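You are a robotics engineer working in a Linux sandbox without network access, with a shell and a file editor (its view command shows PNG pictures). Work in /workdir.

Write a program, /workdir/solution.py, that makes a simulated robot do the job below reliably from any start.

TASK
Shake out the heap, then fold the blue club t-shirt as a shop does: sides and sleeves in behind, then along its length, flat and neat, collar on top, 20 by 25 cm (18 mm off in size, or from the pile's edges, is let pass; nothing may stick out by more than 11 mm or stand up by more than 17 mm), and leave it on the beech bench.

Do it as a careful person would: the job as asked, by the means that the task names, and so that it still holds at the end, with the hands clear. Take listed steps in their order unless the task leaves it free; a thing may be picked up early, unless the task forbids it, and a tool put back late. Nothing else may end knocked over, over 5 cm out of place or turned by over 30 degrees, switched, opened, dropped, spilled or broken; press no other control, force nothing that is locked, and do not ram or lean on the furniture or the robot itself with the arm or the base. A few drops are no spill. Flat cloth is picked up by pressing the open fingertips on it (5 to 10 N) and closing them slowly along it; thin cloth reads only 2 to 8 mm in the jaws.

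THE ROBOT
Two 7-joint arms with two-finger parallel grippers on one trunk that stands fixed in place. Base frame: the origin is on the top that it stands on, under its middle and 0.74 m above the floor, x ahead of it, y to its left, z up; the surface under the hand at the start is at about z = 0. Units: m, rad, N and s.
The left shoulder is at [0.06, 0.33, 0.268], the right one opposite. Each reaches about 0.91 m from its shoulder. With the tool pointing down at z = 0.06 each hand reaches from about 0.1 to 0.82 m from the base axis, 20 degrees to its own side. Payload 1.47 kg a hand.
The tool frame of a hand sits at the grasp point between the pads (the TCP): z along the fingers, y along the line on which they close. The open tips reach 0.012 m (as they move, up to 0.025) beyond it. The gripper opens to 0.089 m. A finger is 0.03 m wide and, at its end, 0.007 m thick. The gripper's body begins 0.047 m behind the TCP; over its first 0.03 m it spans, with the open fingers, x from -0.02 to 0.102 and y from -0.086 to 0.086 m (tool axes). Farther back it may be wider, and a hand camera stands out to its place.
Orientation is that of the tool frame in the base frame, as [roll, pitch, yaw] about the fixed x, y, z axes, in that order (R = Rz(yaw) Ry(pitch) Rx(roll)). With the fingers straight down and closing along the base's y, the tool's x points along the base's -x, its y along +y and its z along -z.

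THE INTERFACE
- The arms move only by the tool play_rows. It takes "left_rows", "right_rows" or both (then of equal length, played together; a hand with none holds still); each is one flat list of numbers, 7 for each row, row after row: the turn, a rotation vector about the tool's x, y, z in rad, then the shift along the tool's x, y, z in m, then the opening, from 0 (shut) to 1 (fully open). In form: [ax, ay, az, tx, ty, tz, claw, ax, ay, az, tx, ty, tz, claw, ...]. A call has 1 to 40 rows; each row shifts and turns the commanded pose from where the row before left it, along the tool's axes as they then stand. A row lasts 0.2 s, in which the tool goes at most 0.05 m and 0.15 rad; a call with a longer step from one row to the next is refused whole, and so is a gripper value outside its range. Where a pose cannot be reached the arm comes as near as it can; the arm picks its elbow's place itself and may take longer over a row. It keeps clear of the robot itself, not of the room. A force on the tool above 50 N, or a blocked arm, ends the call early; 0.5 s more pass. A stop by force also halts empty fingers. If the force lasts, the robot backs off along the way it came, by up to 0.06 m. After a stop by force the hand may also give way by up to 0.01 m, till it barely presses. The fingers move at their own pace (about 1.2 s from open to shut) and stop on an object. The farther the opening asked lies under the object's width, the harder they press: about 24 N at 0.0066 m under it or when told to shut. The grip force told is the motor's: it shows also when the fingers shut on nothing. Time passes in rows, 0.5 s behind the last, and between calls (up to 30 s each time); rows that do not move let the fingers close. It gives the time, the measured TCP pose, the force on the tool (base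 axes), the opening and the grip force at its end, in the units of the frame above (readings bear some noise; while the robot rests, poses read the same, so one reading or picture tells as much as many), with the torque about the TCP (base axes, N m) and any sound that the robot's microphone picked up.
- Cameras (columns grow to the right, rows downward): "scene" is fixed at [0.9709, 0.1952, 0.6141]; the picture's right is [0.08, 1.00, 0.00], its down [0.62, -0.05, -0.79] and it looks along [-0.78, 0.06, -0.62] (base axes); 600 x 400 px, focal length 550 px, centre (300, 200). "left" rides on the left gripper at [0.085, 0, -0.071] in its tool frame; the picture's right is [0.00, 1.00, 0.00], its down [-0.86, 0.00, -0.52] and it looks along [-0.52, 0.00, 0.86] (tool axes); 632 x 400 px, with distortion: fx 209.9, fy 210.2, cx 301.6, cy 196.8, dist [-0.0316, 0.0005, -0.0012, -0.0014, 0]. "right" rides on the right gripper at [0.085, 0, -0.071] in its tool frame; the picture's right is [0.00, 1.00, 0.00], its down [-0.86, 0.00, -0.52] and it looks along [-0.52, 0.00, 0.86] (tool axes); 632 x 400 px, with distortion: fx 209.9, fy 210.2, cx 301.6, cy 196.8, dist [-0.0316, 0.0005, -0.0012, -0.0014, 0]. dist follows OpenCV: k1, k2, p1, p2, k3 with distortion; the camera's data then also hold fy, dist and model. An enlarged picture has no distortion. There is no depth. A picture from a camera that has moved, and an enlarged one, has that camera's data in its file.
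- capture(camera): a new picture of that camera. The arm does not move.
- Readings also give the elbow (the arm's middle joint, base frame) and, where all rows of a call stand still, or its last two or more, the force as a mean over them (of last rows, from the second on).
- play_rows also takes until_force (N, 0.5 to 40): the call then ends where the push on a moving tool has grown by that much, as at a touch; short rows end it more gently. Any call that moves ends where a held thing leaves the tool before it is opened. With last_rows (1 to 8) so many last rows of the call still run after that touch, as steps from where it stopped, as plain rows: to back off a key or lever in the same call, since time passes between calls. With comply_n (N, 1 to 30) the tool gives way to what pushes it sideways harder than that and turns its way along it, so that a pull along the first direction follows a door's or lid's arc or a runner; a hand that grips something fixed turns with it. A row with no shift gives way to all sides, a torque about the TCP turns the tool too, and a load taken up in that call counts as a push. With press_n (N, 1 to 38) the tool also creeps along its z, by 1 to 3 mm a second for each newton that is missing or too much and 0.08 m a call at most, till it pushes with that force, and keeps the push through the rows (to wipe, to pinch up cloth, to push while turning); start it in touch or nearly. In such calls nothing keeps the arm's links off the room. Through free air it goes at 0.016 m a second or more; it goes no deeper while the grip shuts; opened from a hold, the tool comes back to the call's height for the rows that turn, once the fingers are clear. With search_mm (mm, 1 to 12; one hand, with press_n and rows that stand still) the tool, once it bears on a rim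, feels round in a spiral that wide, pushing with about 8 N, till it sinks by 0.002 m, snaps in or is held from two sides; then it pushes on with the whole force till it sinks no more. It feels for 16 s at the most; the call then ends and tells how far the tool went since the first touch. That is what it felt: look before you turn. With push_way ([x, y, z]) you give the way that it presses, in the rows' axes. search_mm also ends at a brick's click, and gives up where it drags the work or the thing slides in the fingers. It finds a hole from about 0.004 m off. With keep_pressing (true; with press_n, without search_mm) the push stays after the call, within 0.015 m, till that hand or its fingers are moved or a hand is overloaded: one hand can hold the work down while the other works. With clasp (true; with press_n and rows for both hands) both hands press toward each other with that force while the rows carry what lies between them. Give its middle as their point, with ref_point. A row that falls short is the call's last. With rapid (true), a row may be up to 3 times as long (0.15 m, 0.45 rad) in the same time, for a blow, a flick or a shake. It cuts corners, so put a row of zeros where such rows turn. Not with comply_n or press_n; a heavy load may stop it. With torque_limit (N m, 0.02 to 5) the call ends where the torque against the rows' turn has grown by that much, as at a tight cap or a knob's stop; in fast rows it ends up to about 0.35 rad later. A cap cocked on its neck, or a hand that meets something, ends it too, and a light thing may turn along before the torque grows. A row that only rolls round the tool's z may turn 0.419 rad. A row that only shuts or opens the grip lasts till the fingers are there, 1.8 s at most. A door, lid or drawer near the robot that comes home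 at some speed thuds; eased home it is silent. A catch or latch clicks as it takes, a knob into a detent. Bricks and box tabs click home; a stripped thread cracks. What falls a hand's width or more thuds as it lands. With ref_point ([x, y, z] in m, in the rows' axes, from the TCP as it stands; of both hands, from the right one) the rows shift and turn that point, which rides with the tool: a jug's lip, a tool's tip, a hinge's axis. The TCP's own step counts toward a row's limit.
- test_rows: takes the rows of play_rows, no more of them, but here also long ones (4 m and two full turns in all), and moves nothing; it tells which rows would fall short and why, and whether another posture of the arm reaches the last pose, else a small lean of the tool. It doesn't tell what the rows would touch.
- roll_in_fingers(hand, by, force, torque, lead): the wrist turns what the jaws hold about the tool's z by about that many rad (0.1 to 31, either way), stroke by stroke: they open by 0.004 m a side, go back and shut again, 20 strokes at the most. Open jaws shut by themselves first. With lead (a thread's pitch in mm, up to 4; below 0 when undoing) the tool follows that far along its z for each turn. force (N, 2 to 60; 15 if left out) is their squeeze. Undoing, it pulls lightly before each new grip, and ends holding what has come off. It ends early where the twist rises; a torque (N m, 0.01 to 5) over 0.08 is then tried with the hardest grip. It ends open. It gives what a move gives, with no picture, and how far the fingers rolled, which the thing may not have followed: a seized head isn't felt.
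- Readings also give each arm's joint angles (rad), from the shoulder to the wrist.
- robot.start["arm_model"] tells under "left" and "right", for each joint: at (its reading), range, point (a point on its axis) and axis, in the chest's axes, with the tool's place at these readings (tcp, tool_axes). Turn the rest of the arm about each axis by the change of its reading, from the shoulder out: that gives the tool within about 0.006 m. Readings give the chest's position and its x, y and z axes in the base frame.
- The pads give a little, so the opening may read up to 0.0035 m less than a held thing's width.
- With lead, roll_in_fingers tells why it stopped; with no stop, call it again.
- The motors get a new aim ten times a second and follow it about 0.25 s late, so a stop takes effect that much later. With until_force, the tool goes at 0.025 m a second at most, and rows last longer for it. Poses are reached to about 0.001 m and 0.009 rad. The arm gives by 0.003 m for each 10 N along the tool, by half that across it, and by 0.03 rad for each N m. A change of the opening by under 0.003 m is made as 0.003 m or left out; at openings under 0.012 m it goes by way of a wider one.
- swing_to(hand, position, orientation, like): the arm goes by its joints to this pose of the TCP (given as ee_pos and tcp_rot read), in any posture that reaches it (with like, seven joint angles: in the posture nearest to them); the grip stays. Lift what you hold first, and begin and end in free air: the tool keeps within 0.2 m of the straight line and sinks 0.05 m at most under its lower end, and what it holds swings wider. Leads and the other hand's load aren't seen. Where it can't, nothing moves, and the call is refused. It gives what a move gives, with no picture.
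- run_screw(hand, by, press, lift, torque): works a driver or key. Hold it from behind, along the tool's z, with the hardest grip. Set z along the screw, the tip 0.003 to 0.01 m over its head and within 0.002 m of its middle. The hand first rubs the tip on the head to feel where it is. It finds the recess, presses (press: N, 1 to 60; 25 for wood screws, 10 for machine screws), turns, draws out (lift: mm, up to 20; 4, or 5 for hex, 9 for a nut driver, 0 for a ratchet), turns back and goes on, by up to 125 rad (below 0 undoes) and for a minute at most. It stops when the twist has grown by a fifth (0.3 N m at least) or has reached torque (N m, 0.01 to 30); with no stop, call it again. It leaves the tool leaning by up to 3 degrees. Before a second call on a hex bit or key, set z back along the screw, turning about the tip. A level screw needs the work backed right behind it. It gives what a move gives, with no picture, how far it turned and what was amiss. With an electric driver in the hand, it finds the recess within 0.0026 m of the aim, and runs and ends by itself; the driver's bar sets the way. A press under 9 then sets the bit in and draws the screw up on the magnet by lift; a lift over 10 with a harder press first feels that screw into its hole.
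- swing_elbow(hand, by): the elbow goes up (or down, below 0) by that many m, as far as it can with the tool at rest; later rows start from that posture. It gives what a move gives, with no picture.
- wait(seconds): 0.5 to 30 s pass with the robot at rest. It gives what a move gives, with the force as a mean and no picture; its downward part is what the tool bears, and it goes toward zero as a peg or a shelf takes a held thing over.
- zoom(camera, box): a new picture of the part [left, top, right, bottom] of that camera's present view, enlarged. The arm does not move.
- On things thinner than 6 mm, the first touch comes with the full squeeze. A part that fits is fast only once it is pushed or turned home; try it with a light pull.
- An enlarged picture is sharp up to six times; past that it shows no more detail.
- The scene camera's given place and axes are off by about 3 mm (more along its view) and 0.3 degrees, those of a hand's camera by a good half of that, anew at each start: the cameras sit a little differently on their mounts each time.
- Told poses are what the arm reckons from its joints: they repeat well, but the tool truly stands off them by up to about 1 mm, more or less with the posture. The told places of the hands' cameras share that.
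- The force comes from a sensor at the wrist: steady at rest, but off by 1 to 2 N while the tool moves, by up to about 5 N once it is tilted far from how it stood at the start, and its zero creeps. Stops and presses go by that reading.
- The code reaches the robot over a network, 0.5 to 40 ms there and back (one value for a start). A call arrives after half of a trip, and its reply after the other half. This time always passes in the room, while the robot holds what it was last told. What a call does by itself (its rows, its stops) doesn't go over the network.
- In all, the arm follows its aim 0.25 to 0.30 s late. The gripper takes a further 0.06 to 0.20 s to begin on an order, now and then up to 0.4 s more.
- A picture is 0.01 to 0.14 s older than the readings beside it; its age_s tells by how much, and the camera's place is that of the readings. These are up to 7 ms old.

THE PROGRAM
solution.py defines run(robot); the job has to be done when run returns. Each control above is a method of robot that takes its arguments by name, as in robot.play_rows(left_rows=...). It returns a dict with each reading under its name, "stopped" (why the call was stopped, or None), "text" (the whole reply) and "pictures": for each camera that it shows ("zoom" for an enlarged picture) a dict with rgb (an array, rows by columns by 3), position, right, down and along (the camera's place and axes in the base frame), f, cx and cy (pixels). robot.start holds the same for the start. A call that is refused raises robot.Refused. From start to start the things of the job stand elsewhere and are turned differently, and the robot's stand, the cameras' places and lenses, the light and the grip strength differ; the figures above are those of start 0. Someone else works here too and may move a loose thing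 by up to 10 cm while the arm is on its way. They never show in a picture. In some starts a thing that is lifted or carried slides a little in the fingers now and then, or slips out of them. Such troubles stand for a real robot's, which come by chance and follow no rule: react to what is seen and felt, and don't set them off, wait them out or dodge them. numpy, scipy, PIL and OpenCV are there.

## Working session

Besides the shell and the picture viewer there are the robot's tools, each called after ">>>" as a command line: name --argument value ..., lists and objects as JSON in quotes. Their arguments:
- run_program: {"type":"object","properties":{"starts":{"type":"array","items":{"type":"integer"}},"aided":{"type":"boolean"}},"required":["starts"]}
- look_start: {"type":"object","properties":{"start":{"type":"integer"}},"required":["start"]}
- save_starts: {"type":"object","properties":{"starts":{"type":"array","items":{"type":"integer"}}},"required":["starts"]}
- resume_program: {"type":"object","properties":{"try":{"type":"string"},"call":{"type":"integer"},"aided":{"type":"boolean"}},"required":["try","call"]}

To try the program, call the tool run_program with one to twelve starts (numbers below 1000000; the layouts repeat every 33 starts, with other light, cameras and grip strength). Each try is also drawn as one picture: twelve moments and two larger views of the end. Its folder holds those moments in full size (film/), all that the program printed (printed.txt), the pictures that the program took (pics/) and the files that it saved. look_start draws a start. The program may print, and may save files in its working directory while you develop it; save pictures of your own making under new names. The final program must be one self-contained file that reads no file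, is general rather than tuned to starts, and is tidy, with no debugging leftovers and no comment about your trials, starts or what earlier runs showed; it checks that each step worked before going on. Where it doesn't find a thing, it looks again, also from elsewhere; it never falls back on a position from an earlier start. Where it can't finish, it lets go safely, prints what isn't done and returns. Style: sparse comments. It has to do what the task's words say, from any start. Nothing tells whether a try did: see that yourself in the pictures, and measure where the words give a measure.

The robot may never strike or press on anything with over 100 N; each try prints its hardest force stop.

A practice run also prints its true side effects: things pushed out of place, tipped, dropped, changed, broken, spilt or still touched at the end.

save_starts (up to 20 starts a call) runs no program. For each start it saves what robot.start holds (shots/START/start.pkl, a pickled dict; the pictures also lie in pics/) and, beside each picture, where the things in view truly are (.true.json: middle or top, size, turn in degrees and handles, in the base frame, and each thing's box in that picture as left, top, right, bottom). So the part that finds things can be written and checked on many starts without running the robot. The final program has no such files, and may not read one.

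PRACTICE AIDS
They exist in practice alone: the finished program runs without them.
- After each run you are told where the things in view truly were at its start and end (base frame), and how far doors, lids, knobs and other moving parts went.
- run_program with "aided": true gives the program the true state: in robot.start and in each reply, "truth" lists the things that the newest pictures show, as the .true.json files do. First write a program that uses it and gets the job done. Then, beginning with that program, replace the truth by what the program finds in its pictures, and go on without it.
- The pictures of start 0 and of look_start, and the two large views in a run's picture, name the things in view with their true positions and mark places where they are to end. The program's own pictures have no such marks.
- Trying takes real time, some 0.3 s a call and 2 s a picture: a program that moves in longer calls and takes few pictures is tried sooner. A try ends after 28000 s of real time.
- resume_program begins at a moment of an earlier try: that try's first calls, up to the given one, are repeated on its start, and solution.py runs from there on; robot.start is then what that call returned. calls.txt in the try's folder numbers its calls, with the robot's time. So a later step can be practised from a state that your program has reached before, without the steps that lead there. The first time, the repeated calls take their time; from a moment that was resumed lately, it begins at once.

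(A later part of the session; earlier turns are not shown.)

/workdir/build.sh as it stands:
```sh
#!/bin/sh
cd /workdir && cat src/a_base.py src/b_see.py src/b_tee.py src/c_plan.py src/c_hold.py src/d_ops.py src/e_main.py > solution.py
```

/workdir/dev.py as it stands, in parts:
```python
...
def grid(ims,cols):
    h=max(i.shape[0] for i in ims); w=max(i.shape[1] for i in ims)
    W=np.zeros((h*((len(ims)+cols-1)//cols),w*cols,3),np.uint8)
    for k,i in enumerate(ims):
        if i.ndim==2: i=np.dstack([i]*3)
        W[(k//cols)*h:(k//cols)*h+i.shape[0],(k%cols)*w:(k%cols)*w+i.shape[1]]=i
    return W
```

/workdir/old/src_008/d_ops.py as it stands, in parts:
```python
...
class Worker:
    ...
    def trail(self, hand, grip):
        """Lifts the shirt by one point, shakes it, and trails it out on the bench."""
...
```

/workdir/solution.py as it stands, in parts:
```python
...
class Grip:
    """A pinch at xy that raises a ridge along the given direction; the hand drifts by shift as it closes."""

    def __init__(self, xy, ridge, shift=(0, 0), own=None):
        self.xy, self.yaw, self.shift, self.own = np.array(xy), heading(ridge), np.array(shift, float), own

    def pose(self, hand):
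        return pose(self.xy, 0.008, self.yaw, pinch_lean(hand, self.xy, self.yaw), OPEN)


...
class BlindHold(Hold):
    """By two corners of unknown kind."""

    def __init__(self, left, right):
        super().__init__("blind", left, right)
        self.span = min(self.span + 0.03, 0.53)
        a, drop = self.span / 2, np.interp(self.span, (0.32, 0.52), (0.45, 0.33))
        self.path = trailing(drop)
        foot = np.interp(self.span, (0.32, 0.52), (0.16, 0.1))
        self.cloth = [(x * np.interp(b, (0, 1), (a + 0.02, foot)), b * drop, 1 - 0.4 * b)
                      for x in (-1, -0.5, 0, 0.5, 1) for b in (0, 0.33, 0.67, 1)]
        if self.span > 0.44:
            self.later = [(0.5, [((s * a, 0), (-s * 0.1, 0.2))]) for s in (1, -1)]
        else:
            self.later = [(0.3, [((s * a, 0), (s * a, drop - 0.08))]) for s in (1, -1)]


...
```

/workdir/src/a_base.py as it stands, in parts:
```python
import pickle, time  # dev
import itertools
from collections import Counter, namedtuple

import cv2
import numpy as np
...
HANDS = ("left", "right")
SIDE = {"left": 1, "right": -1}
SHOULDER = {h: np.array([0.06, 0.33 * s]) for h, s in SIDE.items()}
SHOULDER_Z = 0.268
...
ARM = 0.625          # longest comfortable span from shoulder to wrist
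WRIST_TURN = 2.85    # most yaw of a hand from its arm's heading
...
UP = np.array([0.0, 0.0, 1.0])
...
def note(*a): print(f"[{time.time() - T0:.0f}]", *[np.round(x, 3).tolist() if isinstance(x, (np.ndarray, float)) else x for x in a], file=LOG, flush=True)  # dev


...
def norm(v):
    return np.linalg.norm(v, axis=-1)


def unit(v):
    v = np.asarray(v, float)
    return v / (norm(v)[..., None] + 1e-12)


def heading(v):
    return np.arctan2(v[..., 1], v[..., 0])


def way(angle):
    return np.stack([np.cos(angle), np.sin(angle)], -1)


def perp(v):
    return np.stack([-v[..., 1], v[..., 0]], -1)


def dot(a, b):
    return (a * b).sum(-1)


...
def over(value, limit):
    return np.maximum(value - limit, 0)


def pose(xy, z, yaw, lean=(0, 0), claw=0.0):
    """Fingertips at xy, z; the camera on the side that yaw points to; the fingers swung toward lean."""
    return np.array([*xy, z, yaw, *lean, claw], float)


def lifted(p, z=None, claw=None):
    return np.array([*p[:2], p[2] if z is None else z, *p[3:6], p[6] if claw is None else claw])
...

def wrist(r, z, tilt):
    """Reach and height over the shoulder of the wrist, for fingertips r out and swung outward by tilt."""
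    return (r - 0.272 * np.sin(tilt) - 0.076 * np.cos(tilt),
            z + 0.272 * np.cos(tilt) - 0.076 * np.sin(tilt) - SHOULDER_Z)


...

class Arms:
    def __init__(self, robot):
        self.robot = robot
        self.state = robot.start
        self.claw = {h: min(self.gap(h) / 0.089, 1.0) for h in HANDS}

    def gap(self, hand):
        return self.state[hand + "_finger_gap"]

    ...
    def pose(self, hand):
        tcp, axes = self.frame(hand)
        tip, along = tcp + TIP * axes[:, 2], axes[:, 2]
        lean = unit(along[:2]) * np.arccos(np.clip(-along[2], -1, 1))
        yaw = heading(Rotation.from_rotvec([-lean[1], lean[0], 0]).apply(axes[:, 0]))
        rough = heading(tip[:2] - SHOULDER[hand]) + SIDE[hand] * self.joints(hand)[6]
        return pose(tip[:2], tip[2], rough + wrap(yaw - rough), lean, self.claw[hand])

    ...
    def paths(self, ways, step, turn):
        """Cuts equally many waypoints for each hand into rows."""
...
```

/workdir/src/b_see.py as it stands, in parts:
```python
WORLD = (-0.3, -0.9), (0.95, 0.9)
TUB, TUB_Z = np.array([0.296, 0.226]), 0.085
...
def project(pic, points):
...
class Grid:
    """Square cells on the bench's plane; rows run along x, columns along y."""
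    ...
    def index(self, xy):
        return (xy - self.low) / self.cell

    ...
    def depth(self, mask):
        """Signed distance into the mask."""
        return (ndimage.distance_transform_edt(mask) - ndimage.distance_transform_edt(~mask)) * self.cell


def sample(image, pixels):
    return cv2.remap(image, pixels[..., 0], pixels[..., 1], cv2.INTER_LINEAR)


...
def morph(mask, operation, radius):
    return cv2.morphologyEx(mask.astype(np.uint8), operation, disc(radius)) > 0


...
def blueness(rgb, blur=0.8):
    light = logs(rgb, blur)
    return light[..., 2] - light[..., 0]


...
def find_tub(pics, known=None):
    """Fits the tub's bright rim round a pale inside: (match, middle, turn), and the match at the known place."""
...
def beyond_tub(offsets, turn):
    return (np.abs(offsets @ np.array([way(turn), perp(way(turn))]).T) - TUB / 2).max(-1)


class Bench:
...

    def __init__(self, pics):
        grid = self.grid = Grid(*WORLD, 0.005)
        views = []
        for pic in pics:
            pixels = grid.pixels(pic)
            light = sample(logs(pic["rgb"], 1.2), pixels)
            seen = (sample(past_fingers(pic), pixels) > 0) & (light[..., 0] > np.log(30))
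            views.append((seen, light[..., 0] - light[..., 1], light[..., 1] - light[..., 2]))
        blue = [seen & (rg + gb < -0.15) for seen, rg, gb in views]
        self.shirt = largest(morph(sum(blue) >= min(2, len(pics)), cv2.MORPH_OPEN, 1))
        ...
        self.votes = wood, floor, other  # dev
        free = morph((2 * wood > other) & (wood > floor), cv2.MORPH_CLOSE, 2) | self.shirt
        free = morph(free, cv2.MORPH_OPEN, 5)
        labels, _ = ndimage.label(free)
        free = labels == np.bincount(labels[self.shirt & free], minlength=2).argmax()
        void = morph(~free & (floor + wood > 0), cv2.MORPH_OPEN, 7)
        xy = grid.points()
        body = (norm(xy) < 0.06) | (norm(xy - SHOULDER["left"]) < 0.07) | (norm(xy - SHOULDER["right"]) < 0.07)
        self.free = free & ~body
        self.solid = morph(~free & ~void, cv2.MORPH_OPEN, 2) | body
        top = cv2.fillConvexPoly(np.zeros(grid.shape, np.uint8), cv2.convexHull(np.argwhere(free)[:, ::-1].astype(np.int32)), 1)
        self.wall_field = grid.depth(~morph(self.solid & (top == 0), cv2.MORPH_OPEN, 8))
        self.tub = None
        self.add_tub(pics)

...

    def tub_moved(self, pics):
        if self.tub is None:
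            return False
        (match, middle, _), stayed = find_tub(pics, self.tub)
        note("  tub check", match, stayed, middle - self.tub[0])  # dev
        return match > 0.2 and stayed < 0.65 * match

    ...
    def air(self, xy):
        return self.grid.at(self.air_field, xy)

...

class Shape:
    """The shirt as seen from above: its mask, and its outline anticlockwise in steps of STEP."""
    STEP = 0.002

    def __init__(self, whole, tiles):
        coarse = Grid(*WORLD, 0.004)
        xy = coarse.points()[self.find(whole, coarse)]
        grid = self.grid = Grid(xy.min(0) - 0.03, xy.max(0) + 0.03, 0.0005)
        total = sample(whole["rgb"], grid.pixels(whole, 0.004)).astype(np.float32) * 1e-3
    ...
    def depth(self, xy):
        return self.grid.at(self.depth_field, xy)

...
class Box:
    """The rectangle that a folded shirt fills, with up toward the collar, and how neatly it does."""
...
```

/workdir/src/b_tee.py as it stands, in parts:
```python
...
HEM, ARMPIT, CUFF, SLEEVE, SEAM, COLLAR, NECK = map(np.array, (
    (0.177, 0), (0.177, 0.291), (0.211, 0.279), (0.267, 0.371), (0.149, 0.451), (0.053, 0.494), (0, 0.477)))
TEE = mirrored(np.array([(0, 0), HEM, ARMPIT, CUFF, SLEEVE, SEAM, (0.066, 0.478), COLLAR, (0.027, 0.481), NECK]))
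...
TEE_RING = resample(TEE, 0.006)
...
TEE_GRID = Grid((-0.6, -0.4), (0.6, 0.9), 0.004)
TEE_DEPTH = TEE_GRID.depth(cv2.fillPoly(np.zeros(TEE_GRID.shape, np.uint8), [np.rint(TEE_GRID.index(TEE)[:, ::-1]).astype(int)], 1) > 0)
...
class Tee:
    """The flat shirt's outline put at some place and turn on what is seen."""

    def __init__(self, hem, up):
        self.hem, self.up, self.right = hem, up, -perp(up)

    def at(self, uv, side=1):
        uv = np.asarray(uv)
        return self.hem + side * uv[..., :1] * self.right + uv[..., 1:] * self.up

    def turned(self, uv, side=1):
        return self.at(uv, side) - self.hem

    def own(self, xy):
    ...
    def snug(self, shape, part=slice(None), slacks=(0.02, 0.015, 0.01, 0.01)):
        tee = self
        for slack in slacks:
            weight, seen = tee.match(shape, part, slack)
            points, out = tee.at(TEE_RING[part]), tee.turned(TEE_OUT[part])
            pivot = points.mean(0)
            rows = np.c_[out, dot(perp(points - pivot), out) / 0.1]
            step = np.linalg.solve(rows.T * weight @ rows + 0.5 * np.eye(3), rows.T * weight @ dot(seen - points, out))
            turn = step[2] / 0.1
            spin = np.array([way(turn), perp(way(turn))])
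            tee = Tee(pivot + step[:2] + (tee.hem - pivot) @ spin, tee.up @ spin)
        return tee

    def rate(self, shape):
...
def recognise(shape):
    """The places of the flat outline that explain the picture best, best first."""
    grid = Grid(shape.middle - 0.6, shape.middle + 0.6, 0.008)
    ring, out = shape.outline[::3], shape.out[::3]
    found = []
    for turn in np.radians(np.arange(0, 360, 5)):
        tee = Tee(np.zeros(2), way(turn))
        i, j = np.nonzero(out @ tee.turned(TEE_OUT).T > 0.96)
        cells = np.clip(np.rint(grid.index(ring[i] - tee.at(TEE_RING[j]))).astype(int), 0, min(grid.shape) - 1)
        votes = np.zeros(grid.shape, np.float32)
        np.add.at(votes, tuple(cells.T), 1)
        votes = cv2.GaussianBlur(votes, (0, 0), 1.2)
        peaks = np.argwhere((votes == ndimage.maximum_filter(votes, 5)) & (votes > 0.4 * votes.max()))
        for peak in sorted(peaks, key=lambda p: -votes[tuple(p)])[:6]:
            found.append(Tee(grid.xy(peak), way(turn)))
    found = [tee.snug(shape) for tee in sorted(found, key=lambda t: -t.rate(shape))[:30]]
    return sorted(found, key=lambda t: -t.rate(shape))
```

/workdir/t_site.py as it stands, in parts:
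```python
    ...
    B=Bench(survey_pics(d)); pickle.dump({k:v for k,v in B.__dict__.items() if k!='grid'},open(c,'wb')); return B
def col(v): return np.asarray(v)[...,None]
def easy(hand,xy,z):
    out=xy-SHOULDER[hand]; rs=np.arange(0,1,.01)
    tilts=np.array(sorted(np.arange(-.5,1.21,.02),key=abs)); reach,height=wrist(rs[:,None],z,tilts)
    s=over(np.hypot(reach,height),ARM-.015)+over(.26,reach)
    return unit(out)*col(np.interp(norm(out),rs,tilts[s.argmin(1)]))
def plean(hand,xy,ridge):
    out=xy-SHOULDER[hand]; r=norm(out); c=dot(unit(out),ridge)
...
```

View /workdir/pics/m.png

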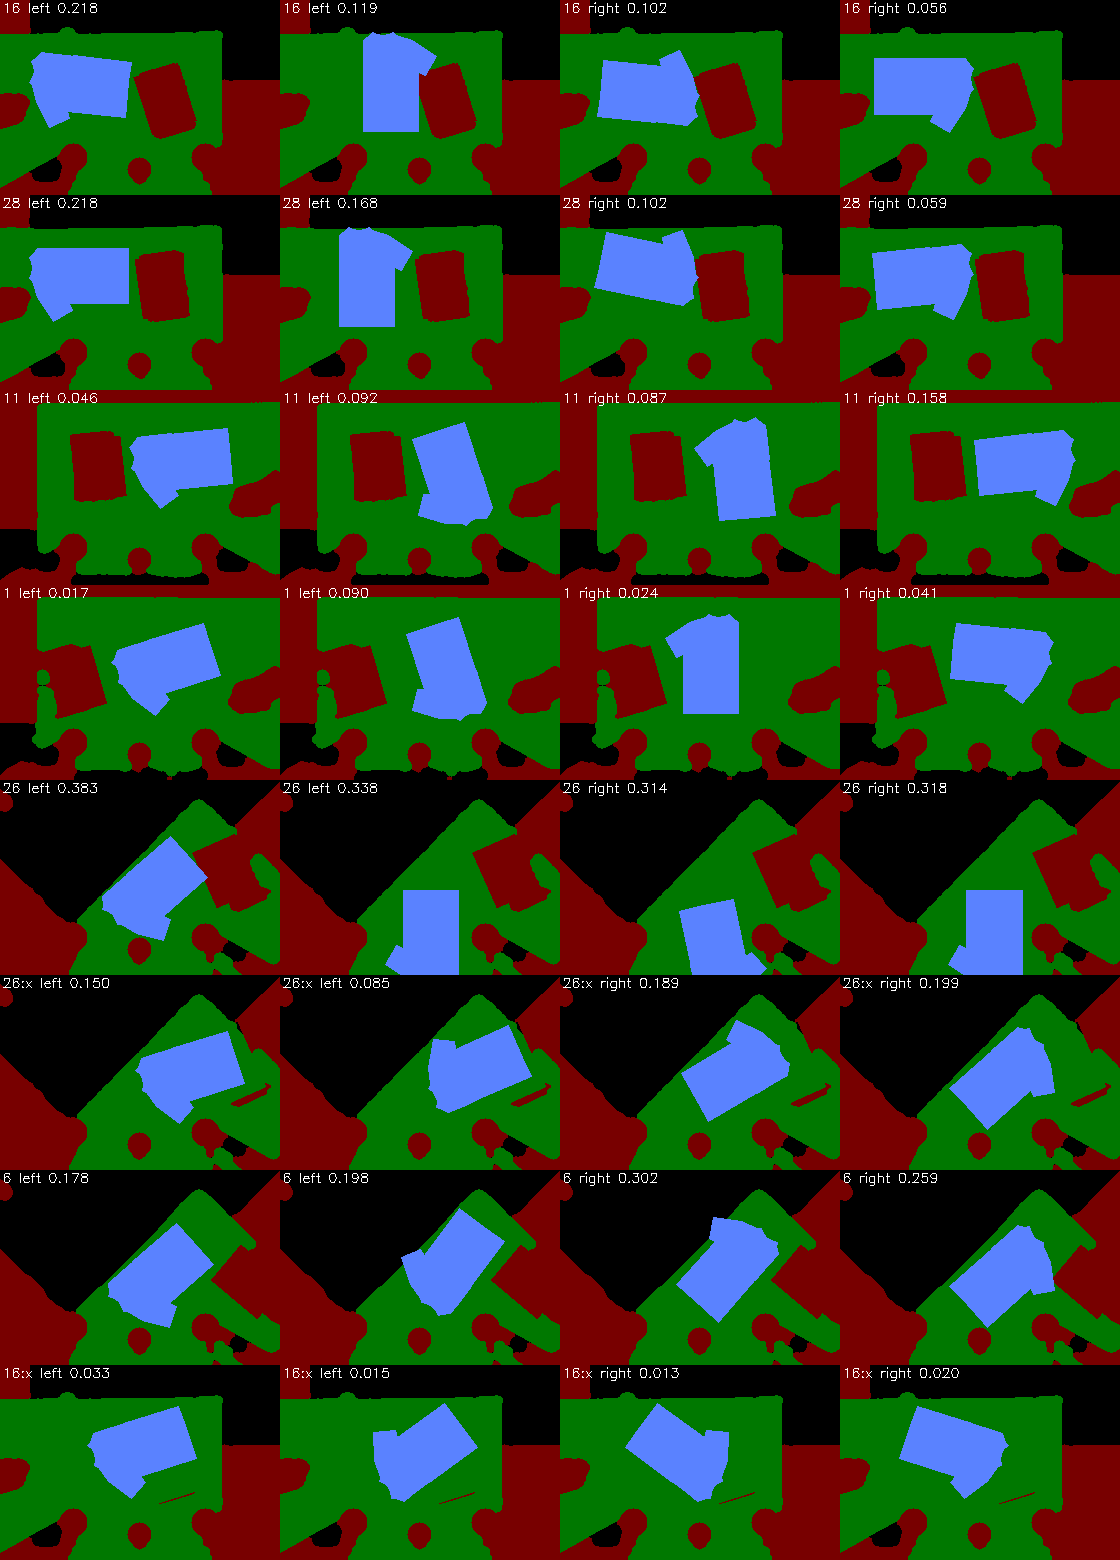

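```bash
cd /workdir; python3 - <<'E'
import re
p='src/a_base.py'; s=open(p).read()
s=s.replace('''import itertools
from collections import Counter, namedtuple
''','''import itertools
from collections import namedtuple
from functools import lru_cache
''')
s=s.replace('''def unit(v):
    v = np.asarray(v, float)
    return v / (norm(v)[..., None] + 1e-12)
''','''def col(v):
    return np.asarray(v, float)[..., None]


def unit(v):
    return v / col(norm(v) + 1e-12)
''')
s=s.replace('''    return np.array([*xy, z, yaw, *lean, claw], float)


def lifted''','''    parts = np.asarray(xy, float), col(z), col(yaw), np.asarray(lean, float), col(claw)
    shape = np.broadcast_shapes(*(p.shape[:-1] for p in parts))
    return np.concatenate([np.broadcast_to(p, shape + p.shape[-1:]) for p in parts], -1)


def lifted''')
a=s.index('def wrist(r, z, tilt)'); b=s.index('class Arms')
s=s[:a]+'''@lru_cache(None)
def easy_tilts(z):
    """For each centimetre of reach, the least outward tilt at which an arm is neither stretched nor cramped."""
    tilts = np.array(sorted(np.arange(-0.5, 1.21, 0.02), key=abs))
    reach = col(np.arange(100) / 100) - 0.272 * np.sin(tilts) - 0.076 * np.cos(tilts)
    height = z + 0.272 * np.cos(tilts) - 0.076 * np.sin(tilts) - SHOULDER_Z
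    return tilts[np.argmin(over(np.hypot(reach, height), ARM - 0.015) + over(0.26, reach), 1)]


def airborne(hand, xy, z, yaw=0.0):
    out = xy - SHOULDER[hand]
    tilt = np.interp(100 * norm(out), np.arange(100), easy_tilts(round(float(z), 2)))
    return pose(xy, z, yaw, unit(out) * col(tilt))


def other(hand):
    return HANDS[hand == "left"]


'''+s[b:]
open(p,'w').write(s)

p='src/b_see.py'; s=open(p).read()
s=s.replace("    def __init__(self, pics):\n        grid = self.grid = Grid(*WORLD, 0.005)","    def __init__(self, pics, earlier=None):\n        grid = self.grid = Grid(*WORLD, 0.005)")
a=s.index('        self.free = free & ~body'); b=s.index('    def tub_moved')
s=s[:a]+'''        hull = cv2.convexHull(np.argwhere(free)[:, ::-1].astype(np.int32))
        self.top = earlier.top if earlier else cv2.fillConvexPoly(np.zeros(grid.shape, np.uint8), hull, 1) > 0
        self.free = free & ~body & self.top
        self.solid = morph(~free & ~void, cv2.MORPH_OPEN, 2) | body
        self.wall_field = grid.depth(~morph(self.solid & ~self.top, cv2.MORPH_OPEN, 8))
        (match, *place), _ = find_tub(pics)
        note("TUB", match, place[0], np.degrees(place[1]))  # dev
        self.tub, self.tub_home = place if match > 0.2 else None, earlier and earlier.tub_home
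        if self.tub:
            taken = beyond_tub(xy - place[0], place[1]) < 0.004
            self.free, self.solid = self.free & ~taken, self.solid | taken
        self.room_field, self.air_field = grid.depth(self.free), grid.depth(~self.solid)

    def tub_places(self):
        """Where the tub could be slid to in a straight line without meeting anything."""
        middle, turn = self.tub
        xy = self.grid.points()
        clear = (self.free | (beyond_tub(xy - middle, turn) < 0.06)) & self.top & ~self.shirt
        offsets = (np.moveaxis(np.indices((91, 91)), 0, -1) - 45) * self.grid.cell
        fits = cv2.erode(clear.astype(np.uint8), (beyond_tub(offsets, turn) < 0.005).astype(np.uint8), borderValue=0) > 0
        places = xy[::3, ::3][fits[::3, ::3]]
        fits |= norm(xy - middle) < 0.06
        return places[self.grid.at(fits, middle + np.linspace(0, 1, 20)[:, None, None] * (places - middle)).all(0)]

'''+s[b:]
s=s.replace('''class Shape:''','''def hem_offset(pic, hem, toward):
    """How far beyond its expected place the end of the folded strip lies; None if that does not show."""
    along, across = np.arange(-0.08, 0.06, 0.001), np.arange(-0.07, 0.07, 0.004)
    xy = hem + along[:, None, None] * toward + col(across) * perp(toward)
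    pixels = project(pic, np.dstack([xy, np.full(xy.shape[:2], 0.006)])) - 0.5
    blue = sample(blueness(pic["rgb"]), pixels.astype(np.float32))
    cloth, wood = np.median(blue[:15]), np.median(blue[-10:])
    ends = along[0] + 0.001 * (blue > (cloth + wood) / 2).sum(0)
    note("  hem", cloth, wood, np.percentile(ends, (0, 20, 50, 80, 100)))  # dev
    if cloth > wood + 0.5 and np.ptp(np.percentile(ends, (20, 80))) < 0.02:
        return np.median(ends)


class Shape:''')
open(p,'w').write(s)

p='src/b_tee.py'; s=open(p).read()
s=s.replace('''    def __init__(self, hem, up):
        self.hem, self.up, self.right = hem, up, -perp(up)

    def at(self, uv, side=1):
        uv = np.asarray(uv)
        return self.hem + side * uv[..., :1] * self.right + uv[..., 1:] * self.up

    def turned(self, uv, side=1):
        return self.at(uv, side) - self.hem
''','''    def __init__(self, hem, up, right, front=False):
        self.hem, self.up, self.right, self.front = hem, up, right, front

    def other_side(self):
        return Tee(self.hem, self.up, -self.right, self.front)

    def at(self, uv):
        return self.hem + self.turned(uv)

    def turned(self, uv):
        uv = np.asarray(uv)
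        return uv[..., :1] * self.right + uv[..., 1:] * self.up
''')
s=s.replace("tee = Tee(pivot + step[:2] + (tee.hem - pivot) @ spin, tee.up @ spin)","tee = Tee(pivot + step[:2] + (tee.hem - pivot) @ spin, tee.up @ spin, tee.right @ spin, tee.front)")
s=s.replace("tee = Tee(np.zeros(2), way(turn))","tee = Tee(np.zeros(2), way(turn), -perp(way(turn)))")
s=s.replace("found.append(Tee(grid.xy(peak), way(turn)))","found.append(Tee(grid.xy(peak), tee.up, tee.right))")
s=s.replace('''    """The places of the flat outline that explain the picture best, best first."""''','''    """The place of the flat outline that explains the picture best."""''')
s=s.replace("    return sorted(found, key=lambda t: -t.rate(shape))\n","    return max(found, key=lambda t: t.rate(shape))\n")
open(p,'w').write(s)
E
cat > src/c_plan.py <<'E'


def arm_points(hand, p):
    """Points along an arm whose hand is at p, and how far that pose is beyond its ease, in metres."""
    shoulder, tip, tilt = np.r_[SHOULDER[hand], SHOULDER_Z], p[..., :3], col(norm(p[..., 4:6]))
    back = np.concatenate([-unit(p[..., 4:6]) * np.sin(tilt), np.cos(tilt)], -1)
    top = tip + 0.272 * back
    out = unit((top - shoulder) * [1, 1, 0])
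    wrist = top - 0.076 * unit(out - col(dot(out, back)) * back)
    span = norm(wrist - shoulder)
    rise = np.arcsin(unit(wrist - shoulder)[..., 2]) + np.arccos(np.clip((span ** 2 - 0.0344) / (0.596 * span), -1, 1))
    elbow = shoulder + 0.298 * (col(np.cos(rise)) * out + col(np.sin(rise)) * UP)
    points = np.stack([elbow + (wrist - elbow) * t for t in (0, 0.35, 0.7, 1)] + [tip + back * t for t in (0.29, 0.19, 0.1)], -2)
    flat = points[..., :2]
    return points, (1.5 * over(span, ARM) + 0.4 * over(0.275, span) + over(0.2, span) + over(-0.08, elbow[..., 0])
                    + over(0.12, norm(flat).min(-1)) + over(0.2, norm(flat - SHOULDER[other(hand)]).min(-1)))


def strain(bench, poses):
    """How far the hands at these poses lack reach or room, in metres."""
    total, arms = 0, []
    for hand, p in poses.items():
        points, own = arm_points(hand, p)
        xy = p[..., :2]
        low = over(0.085, bench.air(xy)) + 2 * over(0.035, bench.room(xy))
        total = total + own + over(0.12, bench.wall(xy)) + (p[..., 2] < 0.06) * low
        arms.append(points)
    if len(arms) == 2:
        total = total + over(0.135, norm(arms[0][..., None, :] - arms[1][..., None, :, :]).min((-1, -2)))
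    return total


def upright(bench, spots):
    """Poses at (xy, z, ridge) for each hand, leaning only along the ridge so that both fingers are level; their strain."""
    tilts = np.array([0, 0.2, -0.2, 0.4, -0.4])
    poses, cost = {}, 0
    for axis, (hand, (xy, z, ridge)) in enumerate(spots.items()):
        tilt = tilts.reshape([-1 if k == axis else 1 for k in range(1 + np.ndim(xy))])
        poses[hand] = pose(xy, z, heading(ridge), col(tilt) * ridge)
        cost = cost + 0.012 * np.abs(tilt)
    cost = cost + strain(bench, poses)
    rest = cost.shape[2:]
    best = (*np.unravel_index(cost.reshape(-1, *rest).argmin(0), cost.shape[:2]), *np.indices(rest))
    return {h: np.broadcast_to(p, (*cost.shape, 7))[best] for h, p in poses.items()}, cost[best]


def pinch_strain(bench, left, right, ridge):
    return upright(bench, {"left": (left, 0, ridge), "right": (right, 0, ridge)})[1]


HAND_OUTLINE = np.array([(0.105, 0.025), (0.105, -0.025), (0.06, 0), (0.035, 0.075), (0.035, -0.075), (0, 0.075),
                         (0, -0.075), (-0.03, 0.07), (-0.03, -0.07), (-0.04, 0.03), (-0.04, -0.03)])
HAND_SPINE = np.array([(0, -0.05), (0, -0.025), (0, 0), (0, 0.025), (0, 0.05), (0.025, 0), (0.05, 0), (0.075, 0)])


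def on_hand(p, points):
    return p[:2] - 0.09 * p[4:6] + points @ np.array([way(p[3]), perp(way(p[3]))])


def knock(bench, p):
    outline = on_hand(p, HAND_OUTLINE)
    return over(0.03, bench.wall(outline)).max() + (p[2] < 0.06) * over(0.012, bench.air(outline)).max()


def hands_apart(p, q):
    return norm(on_hand(p, HAND_SPINE)[:, None] - on_hand(q, HAND_SPINE)).min() - 0.07


def turn_wrists(bench, ways):
    """The ways again, with each hand at a half turn that keeps its wrist in range and its camera clear; best first."""
    options = {}
    for hand, points in ways.items():
        options[hand] = []
        for half in range(-4, 5):
            turned = np.array(points) + [0, 0, 0, half * np.pi, 0, 0, 0]
            out = heading(turned[:, :2] - SHOULDER[hand])
            twist = np.abs(turned[:, 3] - out)
            turned[:, 3] = np.clip(turned[:, 3], out - WRIST_TURN, out + WRIST_TURN)
            worst = max(knock(bench, p) for p in turned)
            if twist[0] <= WRIST_TURN and worst < 0.012:
                cost = 3 * worst + 0.04 * over(twist.max(), WRIST_TURN) + 0.004 * over(twist.max(), 1.6)
                options[hand].append((cost, list(turned)))
    found = []
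    for choice in itertools.product(*options.values()):
        costs, points = zip(*choice)
        gap = min(map(hands_apart, *points)) if len(points) == 2 else 1
        if gap > 0.012:
            found.append((sum(costs) + 0.3 * over(0.09, gap), dict(zip(ways, points))))
    return [ways for _, ways in sorted(found, key=lambda f: f[0])]


WORK_SPOT = np.array([0.45, 0.0])
Place = namedtuple("Place", "cost middle trail across")


def placed(place, across, behind):
    return place.middle + across * place.across + behind * place.trail


class Places:
    """Every place and turn at which cloth might be laid, to be costed all at once."""

    def __init__(self, bench, sides):
        self.bench = bench
        xy = Grid((0.1, -0.6), (0.75, 0.65), 0.015).points().reshape(-1, 2)
        xy = xy[bench.room(xy) > 0.02]
        trails = way(np.radians(np.arange(0, 360, 6)))
        i, j, k = np.indices((len(xy), len(trails), len(sides))).reshape(3, -1)
        self.middle, self.trail = xy[i], trails[j]
        self.across = perp(self.trail) * col(sides)[k]
        self.cost = 0.02 * norm(placed(self, 0, 0.14) - WORK_SPOT)

    def need_reach(self, hand, across, behind):
        xy = placed(self, across, behind)
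        reach = norm(xy - SHOULDER[hand])
        self.cost += over(reach, 0.73) + over(0.27, reach) + over(0.035, self.bench.room(xy))

    def need_room(self, points):
        for across, behind, weight in points:
            room = self.bench.room(placed(self, across, behind))
            self.cost += weight * (over(0.012, room) + 0.03 * over(0.05, room))

    def need_path(self, offsets, path):
        for behind, z in path:
            self.cost += strain(self.bench, {h: airborne(h, placed(self, a, behind), z) for h, a in offsets.items()})

    def keep(self, count):
        chosen = np.argsort(self.cost)[:count]
        self.middle, self.trail, self.across, self.cost = (
            v[chosen] for v in (self.middle, self.trail, self.across, self.cost))

    def ranked(self, count):
        """The cheapest places, each well apart from those before it."""
        cost, found = self.cost.copy(), []
        for _ in range(count):
            i = np.argmin(cost)
            found.append(Place(self.cost[i], self.middle[i], self.trail[i], self.across[i]))
            cost[(norm(self.middle - self.middle[i]) < 0.025) & (dot(self.trail, self.trail[i]) > 0.98)] = np.inf
        return [place for place in found if place.cost < found[0].cost + 0.08]


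def trailing(drop, drag=0.08):
    """The hands' way, as (behind their last place, height), that lays hanging cloth out behind them."""
    return [(drop + drag + 0.02, drop + 0.03), (drop + 0.4 * drag - 0.12, drop - 0.12), (0.04, 0.035), (0, 0.014)]


CONE = 0.55
CONE_PATH = trailing(CONE, 0.06)


def plan_cone(bench, hand, takers):
    """Where one hand should trail the hanging shirt out, so that one of the takers reaches its head, the other hand its tail."""
    places = Places(bench, [1])
    places.need_reach(hand, 0, 0)
    places.keep(50000)
    places.need_room([(a, b, 1) for a, b in ((0, 0.13), (0.06, 0.25), (-0.06, 0.25), (0.08, 0.42), (-0.08, 0.42), (0, CONE))])
    places.keep(15000)
    places.need_path({hand: 0}, CONE_PATH)
    places.keep(3000)
    ends = [placed(places, 0, 0), placed(places, 0, CONE - 0.03)]
    places.cost += np.min([pinch_strain(bench, *ends[::SIDE[h]], places.trail) for h in takers], 0)
    return places.ranked(3)


def plan_lay(bench, hold):
    """Places for laying down what two hands hold, cheapest first."""
    places = Places(bench, hold.sides)
    offsets = {h: SIDE[h] * hold.span / 2 for h in HANDS}
    for hand, across in offsets.items():
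        places.need_reach(hand, across, 0)
    places.keep(25000)
    places.need_room(hold.cloth)
    places.keep(8000)
    places.need_path(offsets, hold.path)
    places.keep(2500)
    hold.look_ahead(places)
    return places.ranked(5)


def plan_tub(bench, goals):
    """Ways for one hand to slide the tub by its wall to each goal, as (strain, hand, first pose, last pose)."""
    middle, turn = bench.tub
    for hand, k, aside in itertools.product(HANDS, range(4), (-0.05, 0, 0.05)):
        out = way(turn + k * np.pi / 2)
        wall = TUB[k % 2] / 2 * out + aside * perp(out)
        first, last = (pose(xy + wall, TUB_Z - 0.024, heading(perp(out))) for xy in (middle, goals))
        cost = sum(strain(bench, {hand: first + (last - first) * t}) for t in (0, 0.5, 1))
        yield cost + 0.1 * abs(aside), hand, first, last
E
cat > src/c_hold.py <<'E'


OPEN = 0.5           # opening from which a pinch closes
CREST = 0.018        # height of the pinched ridge over the fingertips
WIDTH, LENGTH = 0.2, 0.25
HEM_EDGE, TOP_EDGE = np.array([WIDTH / 2, 0]), np.array([WIDTH / 2, 0.467])
INSET = np.array([0, 0.016])
V = {"nip": 0.03, "lip": 0.006, "wipe": 0.035, "high": 0.0}  # dev


class Grip:
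    """A pinch at xy that raises a ridge along the given direction; the hand drifts by shift as it closes."""

    def __init__(self, xy, ridge, shift=(0, 0), own=None, claw=OPEN):
        self.xy, self.ridge, self.shift, self.own, self.claw = xy, ridge, np.array(shift, float), own, claw


def corner_grip(corner, own=None):
    return Grip(corner.xy - 0.019 * corner.out, corner.out, -0.007 * corner.out, own)


def pinch_poses(bench, grips):
    return upright(bench, {h: (g.xy, 0.008, g.ridge) for h, g in grips.items()})


class Flip:
    """Two pinches on an edge, carried over a fold while the rest stays on the bench."""

    def __init__(self, edges, toward):
        self.toward, self.nip, self.wipe = toward, V["nip"], V["wipe"]
        self.tucked = V["lip"] + self.nip
        self.grips = [Grip(e + (self.tucked - self.nip / 2) * toward, perp(toward), self.nip / 2 * toward, claw=self.nip / 0.089)
                      for e in edges]
        self.paths = []

    def plans(self, bench, steps):
        """For both ways of dealing out the hands: the strain at these steps, the grips, and each hand's poses."""
        for order in (HANDS, HANDS[::-1]):
            found = [upright(bench, {h: (g.xy + col(path[i][0]) * self.toward, path[i][1], g.ridge)
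                                     for h, g, path in zip(order, self.grips, self.paths)}) for i in steps]
            yield sum(f[1] for f in found), dict(zip(order, self.grips)), {h: [f[0][h] for f in found] for h in HANDS}

    def strain(self, bench):
        return np.min([plan[0] for plan in self.plans(bench, self.telling)], 0)


class SecondSide(Flip):
    """The side that still lies open goes over the fold line, by its hem corner and its sleeve."""
    telling = (0, -1)

    def __init__(self, edges, fold, toward):
        super().__init__(edges, toward)
        for edge, low in zip(edges, (0.012 + V["high"], 0.018 + V["high"])):
            radius = dot(fold - edge, toward) - self.tucked
            arc = ((0.4, 0.45), (1, 0.85), (1.6, 0.5), (2, 0))
            self.paths.append([(0, 0.008)] + [(self.nip / 2 + x * radius, z * radius + low * x / 2) for x, z in arc])


class HalfFold(Flip):
    """The shoulders rise, drawing the hem along behind them, and go down on the hem."""
    telling = (0, 2, -1)
    rise, slide = 0.23, 0.14

    def __init__(self, edges, hem, collar, toward):
        super().__init__(edges, toward)
        base = (edges[0] + edges[1]) / 2 + self.tucked * toward
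        self.hem = hem - self.slide * toward
        end = dot(self.hem - base, toward) - dot(base - collar, toward)
        upper, low = dot(hem - collar, toward) / 2 - dot(base - collar, toward), 0.024 + V["high"]
        path = [(0, 0.1), (0, self.rise), (end - upper, upper), (end - 0.45 * upper, 0.55 * upper + low / 2),
                (end - 0.03, low + 0.03), (end, low)]
        self.paths = [[(0, 0.008)] + [(self.nip / 2 + x, z) for x, z in path]] * 2


class Hold:
    """Two pinches and how the cloth is to be laid down, in (toward the left hand, behind the hands)."""
    taut, shakes, wipe, sides = True, 2, 0.0, (1, -1)

    def __init__(self, left, right):
        self.grips = {"left": left, "right": right}
        self.line = left.xy - right.xy
        self.span = norm(self.line)


class BlindHold(Hold):
    """By two corners of unknown kind."""

    def __init__(self, left, right):
        super().__init__(left, right)
        self.span = min(self.span + 0.02, 0.54)
        self.drop = np.interp(self.span, (0.32, 0.5), (0.43, 0.32))
        self.path = trailing(self.drop, 0.07)
        self.cloth = [(x * np.interp(b, (0, 1), (self.span / 2 + 0.02, 0.15)), b * self.drop, 1 - 0.5 * b)
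                      for x in (-1, -0.5, 0, 0.5, 1) for b in (0, 0.33, 0.67, 1)]

    def look_ahead(self, places):
        for s in (1, -1):
            ends = [placed(places, s * self.span / 2, 0), placed(places, -s * 0.1, 0.25)]
            places.cost += 0.6 * pinch_strain(places.bench, *ends[::s], unit(ends[0] - ends[1]))


class SideHold(Hold):
    """By the hem and the shoulder of one side, to lay the shirt front up with the other side trailing flat."""
    front, drag = True, 0.08

    def __init__(self, left, right, tee):
        super().__init__(left, right)
        self.span, self.middle = norm(left.own - right.own), (left.own + right.own) / 2
        across = unit(left.own - right.own)
        self.axes = np.array([across, perp(across) * np.sign(across[1])])
        self.collar_hand = HANDS[int(across[1] < 0)]
        self.path = trailing(self.local(TEE)[:, 1].max(), self.drag)
        body = [(u, v, 0.7) for u in (-0.177, -0.09, 0, 0.12) for v in (0, 0.12, 0.24, 0.35, 0.47)]
        sleeve = [(-u, v, 0.4) for u, v in (CUFF, SLEEVE, (0.22, 0.4))]
        self.cloth = [(*self.local((u, v)), weight) for u, v, weight in body + sleeve]
        same_face = np.sign(dot(perp(-tee.right), self.line))
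        self.sides = [int(same_face if tee.front == self.front else -same_face)]

    def local(self, uv):
        return (np.array(uv) - self.middle) @ self.axes.T - [0, CREST]

    def laid(self, place):
        """The shirt as it will lie, with the trailing side as its right."""
        hem, up, right = (placed(place, *self.local(uv)) for uv in ((0, 0), (0, 1), (-1, 0)))
        return Tee(hem, up - hem, right - hem, self.front)

    def look_ahead(self, places):
        tee = self.laid(places)
        ends = [tee.at(TOP_EDGE - INSET), tee.at(HEM_EDGE + INSET)]
        places.cost += 3 * pinch_strain(places.bench, *ends[::SIDE[self.collar_hand]], tee.up)


class FirstSide(SideHold):
    """By the ends of a fold line, to lay the shirt front down with that side lying folded on its back."""
    taut, shakes, wipe, front, drag = False, 1, 0.03, False, 0.06

    def __init__(self, left, right, tee):
        super().__init__(left, right, tee)
        self.span = norm(self.line) + 0.003
        self.path[-1] = (0, 0.01)

    def look_ahead(self, places):
        bench, tee = places.bench, self.laid(places)
        edges = [tee.at(HEM + [0, 0.02]), tee.at(SLEEVE)]
        places.cost += 1.5 * SecondSide(edges, tee.at(HEM_EDGE), -tee.right).strain(bench)
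        places.keep(1000)
        tee = self.laid(places)
        half = HalfFold([tee.at((u, 0.473)) for u in (-0.08, 0.08)], tee.hem, tee.at((0, COLLAR[1])), -tee.up)
        places.cost += 1.5 * half.strain(bench)
        if bench.tub_home:
            pile = [half.hem + tee.turned((u, v)) for u in (-0.1, 0, 0.1) for v in (0, 0.12, 0.24)]
            places.cost += over(0.005, beyond_tub(np.array(pile) - bench.tub_home[0], bench.tub_home[1])).max(0)


def fold_sites(bench):
    """What the whole fold would cost, for each hand at the collar and each way of laying the first side."""
    costs = {}
    for hand, s in itertools.product(HANDS, (1, -1)):
        tee = Tee(np.zeros(2), np.array([0, 1.0]), np.array([s, 0.0]), True)
        ends = [Grip(tee.at(own), tee.up, own=own) for own in (TOP_EDGE - INSET, HEM_EDGE + INSET)]
        hold = FirstSide(*ends[::SIDE[hand]], tee)
        costs[hand, hold.sides[0]] = plan_lay(bench, hold)[0].cost
    note("SITES", {k: round(float(v), 3) for k, v in costs.items()})  # dev
    return costs


def edge_anchor(shape, tee, own):
    """How surely the seen outline runs along the flat shirt's hem or shoulder at own, and a pinch there."""
    part = np.argsort(norm(TEE_RING - own))[:7]
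    weight, seen = tee.match(shape, part, 0.016)
    up = np.array([0, 1 if own[1] > 0.2 else -1])
    out = tee.turned(up)
    point = tee.at(own) + out * np.median(dot(seen - tee.at(TEE_RING[part]), out))
    return np.mean(weight), Grip(point - INSET[1] * out, out, own=own - INSET * up)


def corner_anchor(shape, tee, own):
    """How well a seen corner matches that one of the flat shirt, and a pinch there."""
    out = unit(own - [0, 0.2])

    def match(corner):
        return np.exp(-(norm(corner.xy - tee.at(own)) / 0.085) ** 2 - (1 - dot(corner.out, tee.turned(out))) ** 2 / 0.3)

    corner = max(shape.corners, key=match)
    return match(corner), corner_grip(corner, own - 0.019 * out)


def side_anchors(shape, tee):
    """The likeliest pinches at the hem and at the shoulder of the shirt's right side, as (sureness, grip)."""
    def best(anchors, shares):
        return sorted(((share * sure, grip) for (sure, grip), share in zip(anchors, shares)), key=lambda a: -a[0])[:2]

    hem = [edge_anchor(shape, tee, np.array([u, 0])) for u in (0.075, 0.1, 0.125, 0.15)] + [corner_anchor(shape, tee, HEM)]
    top = [edge_anchor(shape, tee, np.array([u, np.interp(u, (0.066, SEAM[0], SLEEVE[0]), (0.478, SEAM[1], SLEEVE[1]))]))
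           for u in (0.075, 0.1, 0.135, 0.18)] + [corner_anchor(shape, tee, SLEEVE)]
    return best(hem, (0.8, 1, 0.97, 0.9, 0.85)), best(top, (0.85, 1, 0.95, 0.75, 0.45))


def flat_side(shape, tee):
    """The outline fitted to the hem, side and shoulder on its right, and how well the worst of them fits."""
    u, v = TEE_RING.T
    stretches = ((v < 0.002) & (u > -0.03), (np.abs(u - HEM[0]) < 0.002) & (v < 0.27), (v > 0.43) & (u > -0.03) & (u < 0.18))
    snug = tee.snug(shape, np.any(stretches, 0), (0.02, 0.015, 0.01, 0.008, 0.008))
    fits = [snug.match(shape, part, 0.008)[0].mean() for part in stretches]
    note("  flat side", np.array(fits))  # dev
    return snug, min(fits)


def second_side(shape, tee):
    """The fold of the open side, if the first side lies straight and the open one flat."""
    tee, fit = flat_side(shape, tee)
    own, out = tee.own(shape.outline), shape.out @ np.array([tee.right, tee.up]).T
    folded = own[(own[:, 0] < -0.05) & (own[:, 1] > 0.03) & (own[:, 1] < 0.43)]
    if fit < 0.4 or len(folded) < 100:
        return None
    slope, offset = np.polyfit(folded[:, 1], folded[:, 0], 1)
    wavy = np.abs(folded[:, 0] - offset - slope * folded[:, 1]).max()
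    ends = offset + slope * np.array([0, TOP_EDGE[1]])
    spill = -TEE_GRID.at(TEE_DEPTH, own).min()
    sleeve = np.argmax(own[:, 0] - 0.5 * np.abs(own[:, 1] - SLEEVE[1]))
    note("FIRST", fit, wavy, ends, spill, own[sleeve])  # dev
    if wavy > 0.02 or np.abs(ends + WIDTH / 2).max() > 0.028 or own[sleeve, 0] < 0.2:
        return None
    side = own[(out[:, 0] > 0.7) & (own[:, 0] > 0.13) & (np.abs(own[:, 1] - 0.03) < 0.02), 0]
    edges = [tee.at((np.median(side) if len(side) else HEM[0], 0.02)), shape.outline[sleeve] - 0.004 * tee.right]
    toward = -unit(tee.turned((1, -slope)))
    return SecondSide(edges, tee.at((offset, 0)) - (WIDTH + 0.004) * toward, toward)


def half_fold(shape, up):
    """The fold along the length, if the side folds have left a neat strip."""
    box = Box(shape, up)
    own = box.outline
    note("STRIP", box.size, box.proud, box.filled, [np.round([own[m, 0].min(), own[m, 0].max()], 3).tolist() for m in (np.abs(own[:, 1] - v) < 0.02 for v in (-0.2, -0.1, 0, 0.1, 0.19)) if m.any()])  # dev
    if abs(box.size[0] - WIDTH) > 0.03 or box.size[1] < 0.44 or max(box.proud[0], box.proud[2]) > 0.025:
        return None
    top = own[own[:, 1] > box.size[1] / 2 - 0.06]
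    sides = own[np.abs(own[:, 1] - box.size[1] / 2 + 0.055) < 0.015, 0]
    edges = [box.at(u, top[np.argsort(np.abs(top[:, 0] - u))[:5], 1].max()) for u in (sides.min() + 0.02, sides.max() - 0.02)]
    return HalfFold(edges, box.at(0, -box.size[1] / 2), box.at(0, top[:, 1].max()), -box.up)
E
```

```text
(no output)
```

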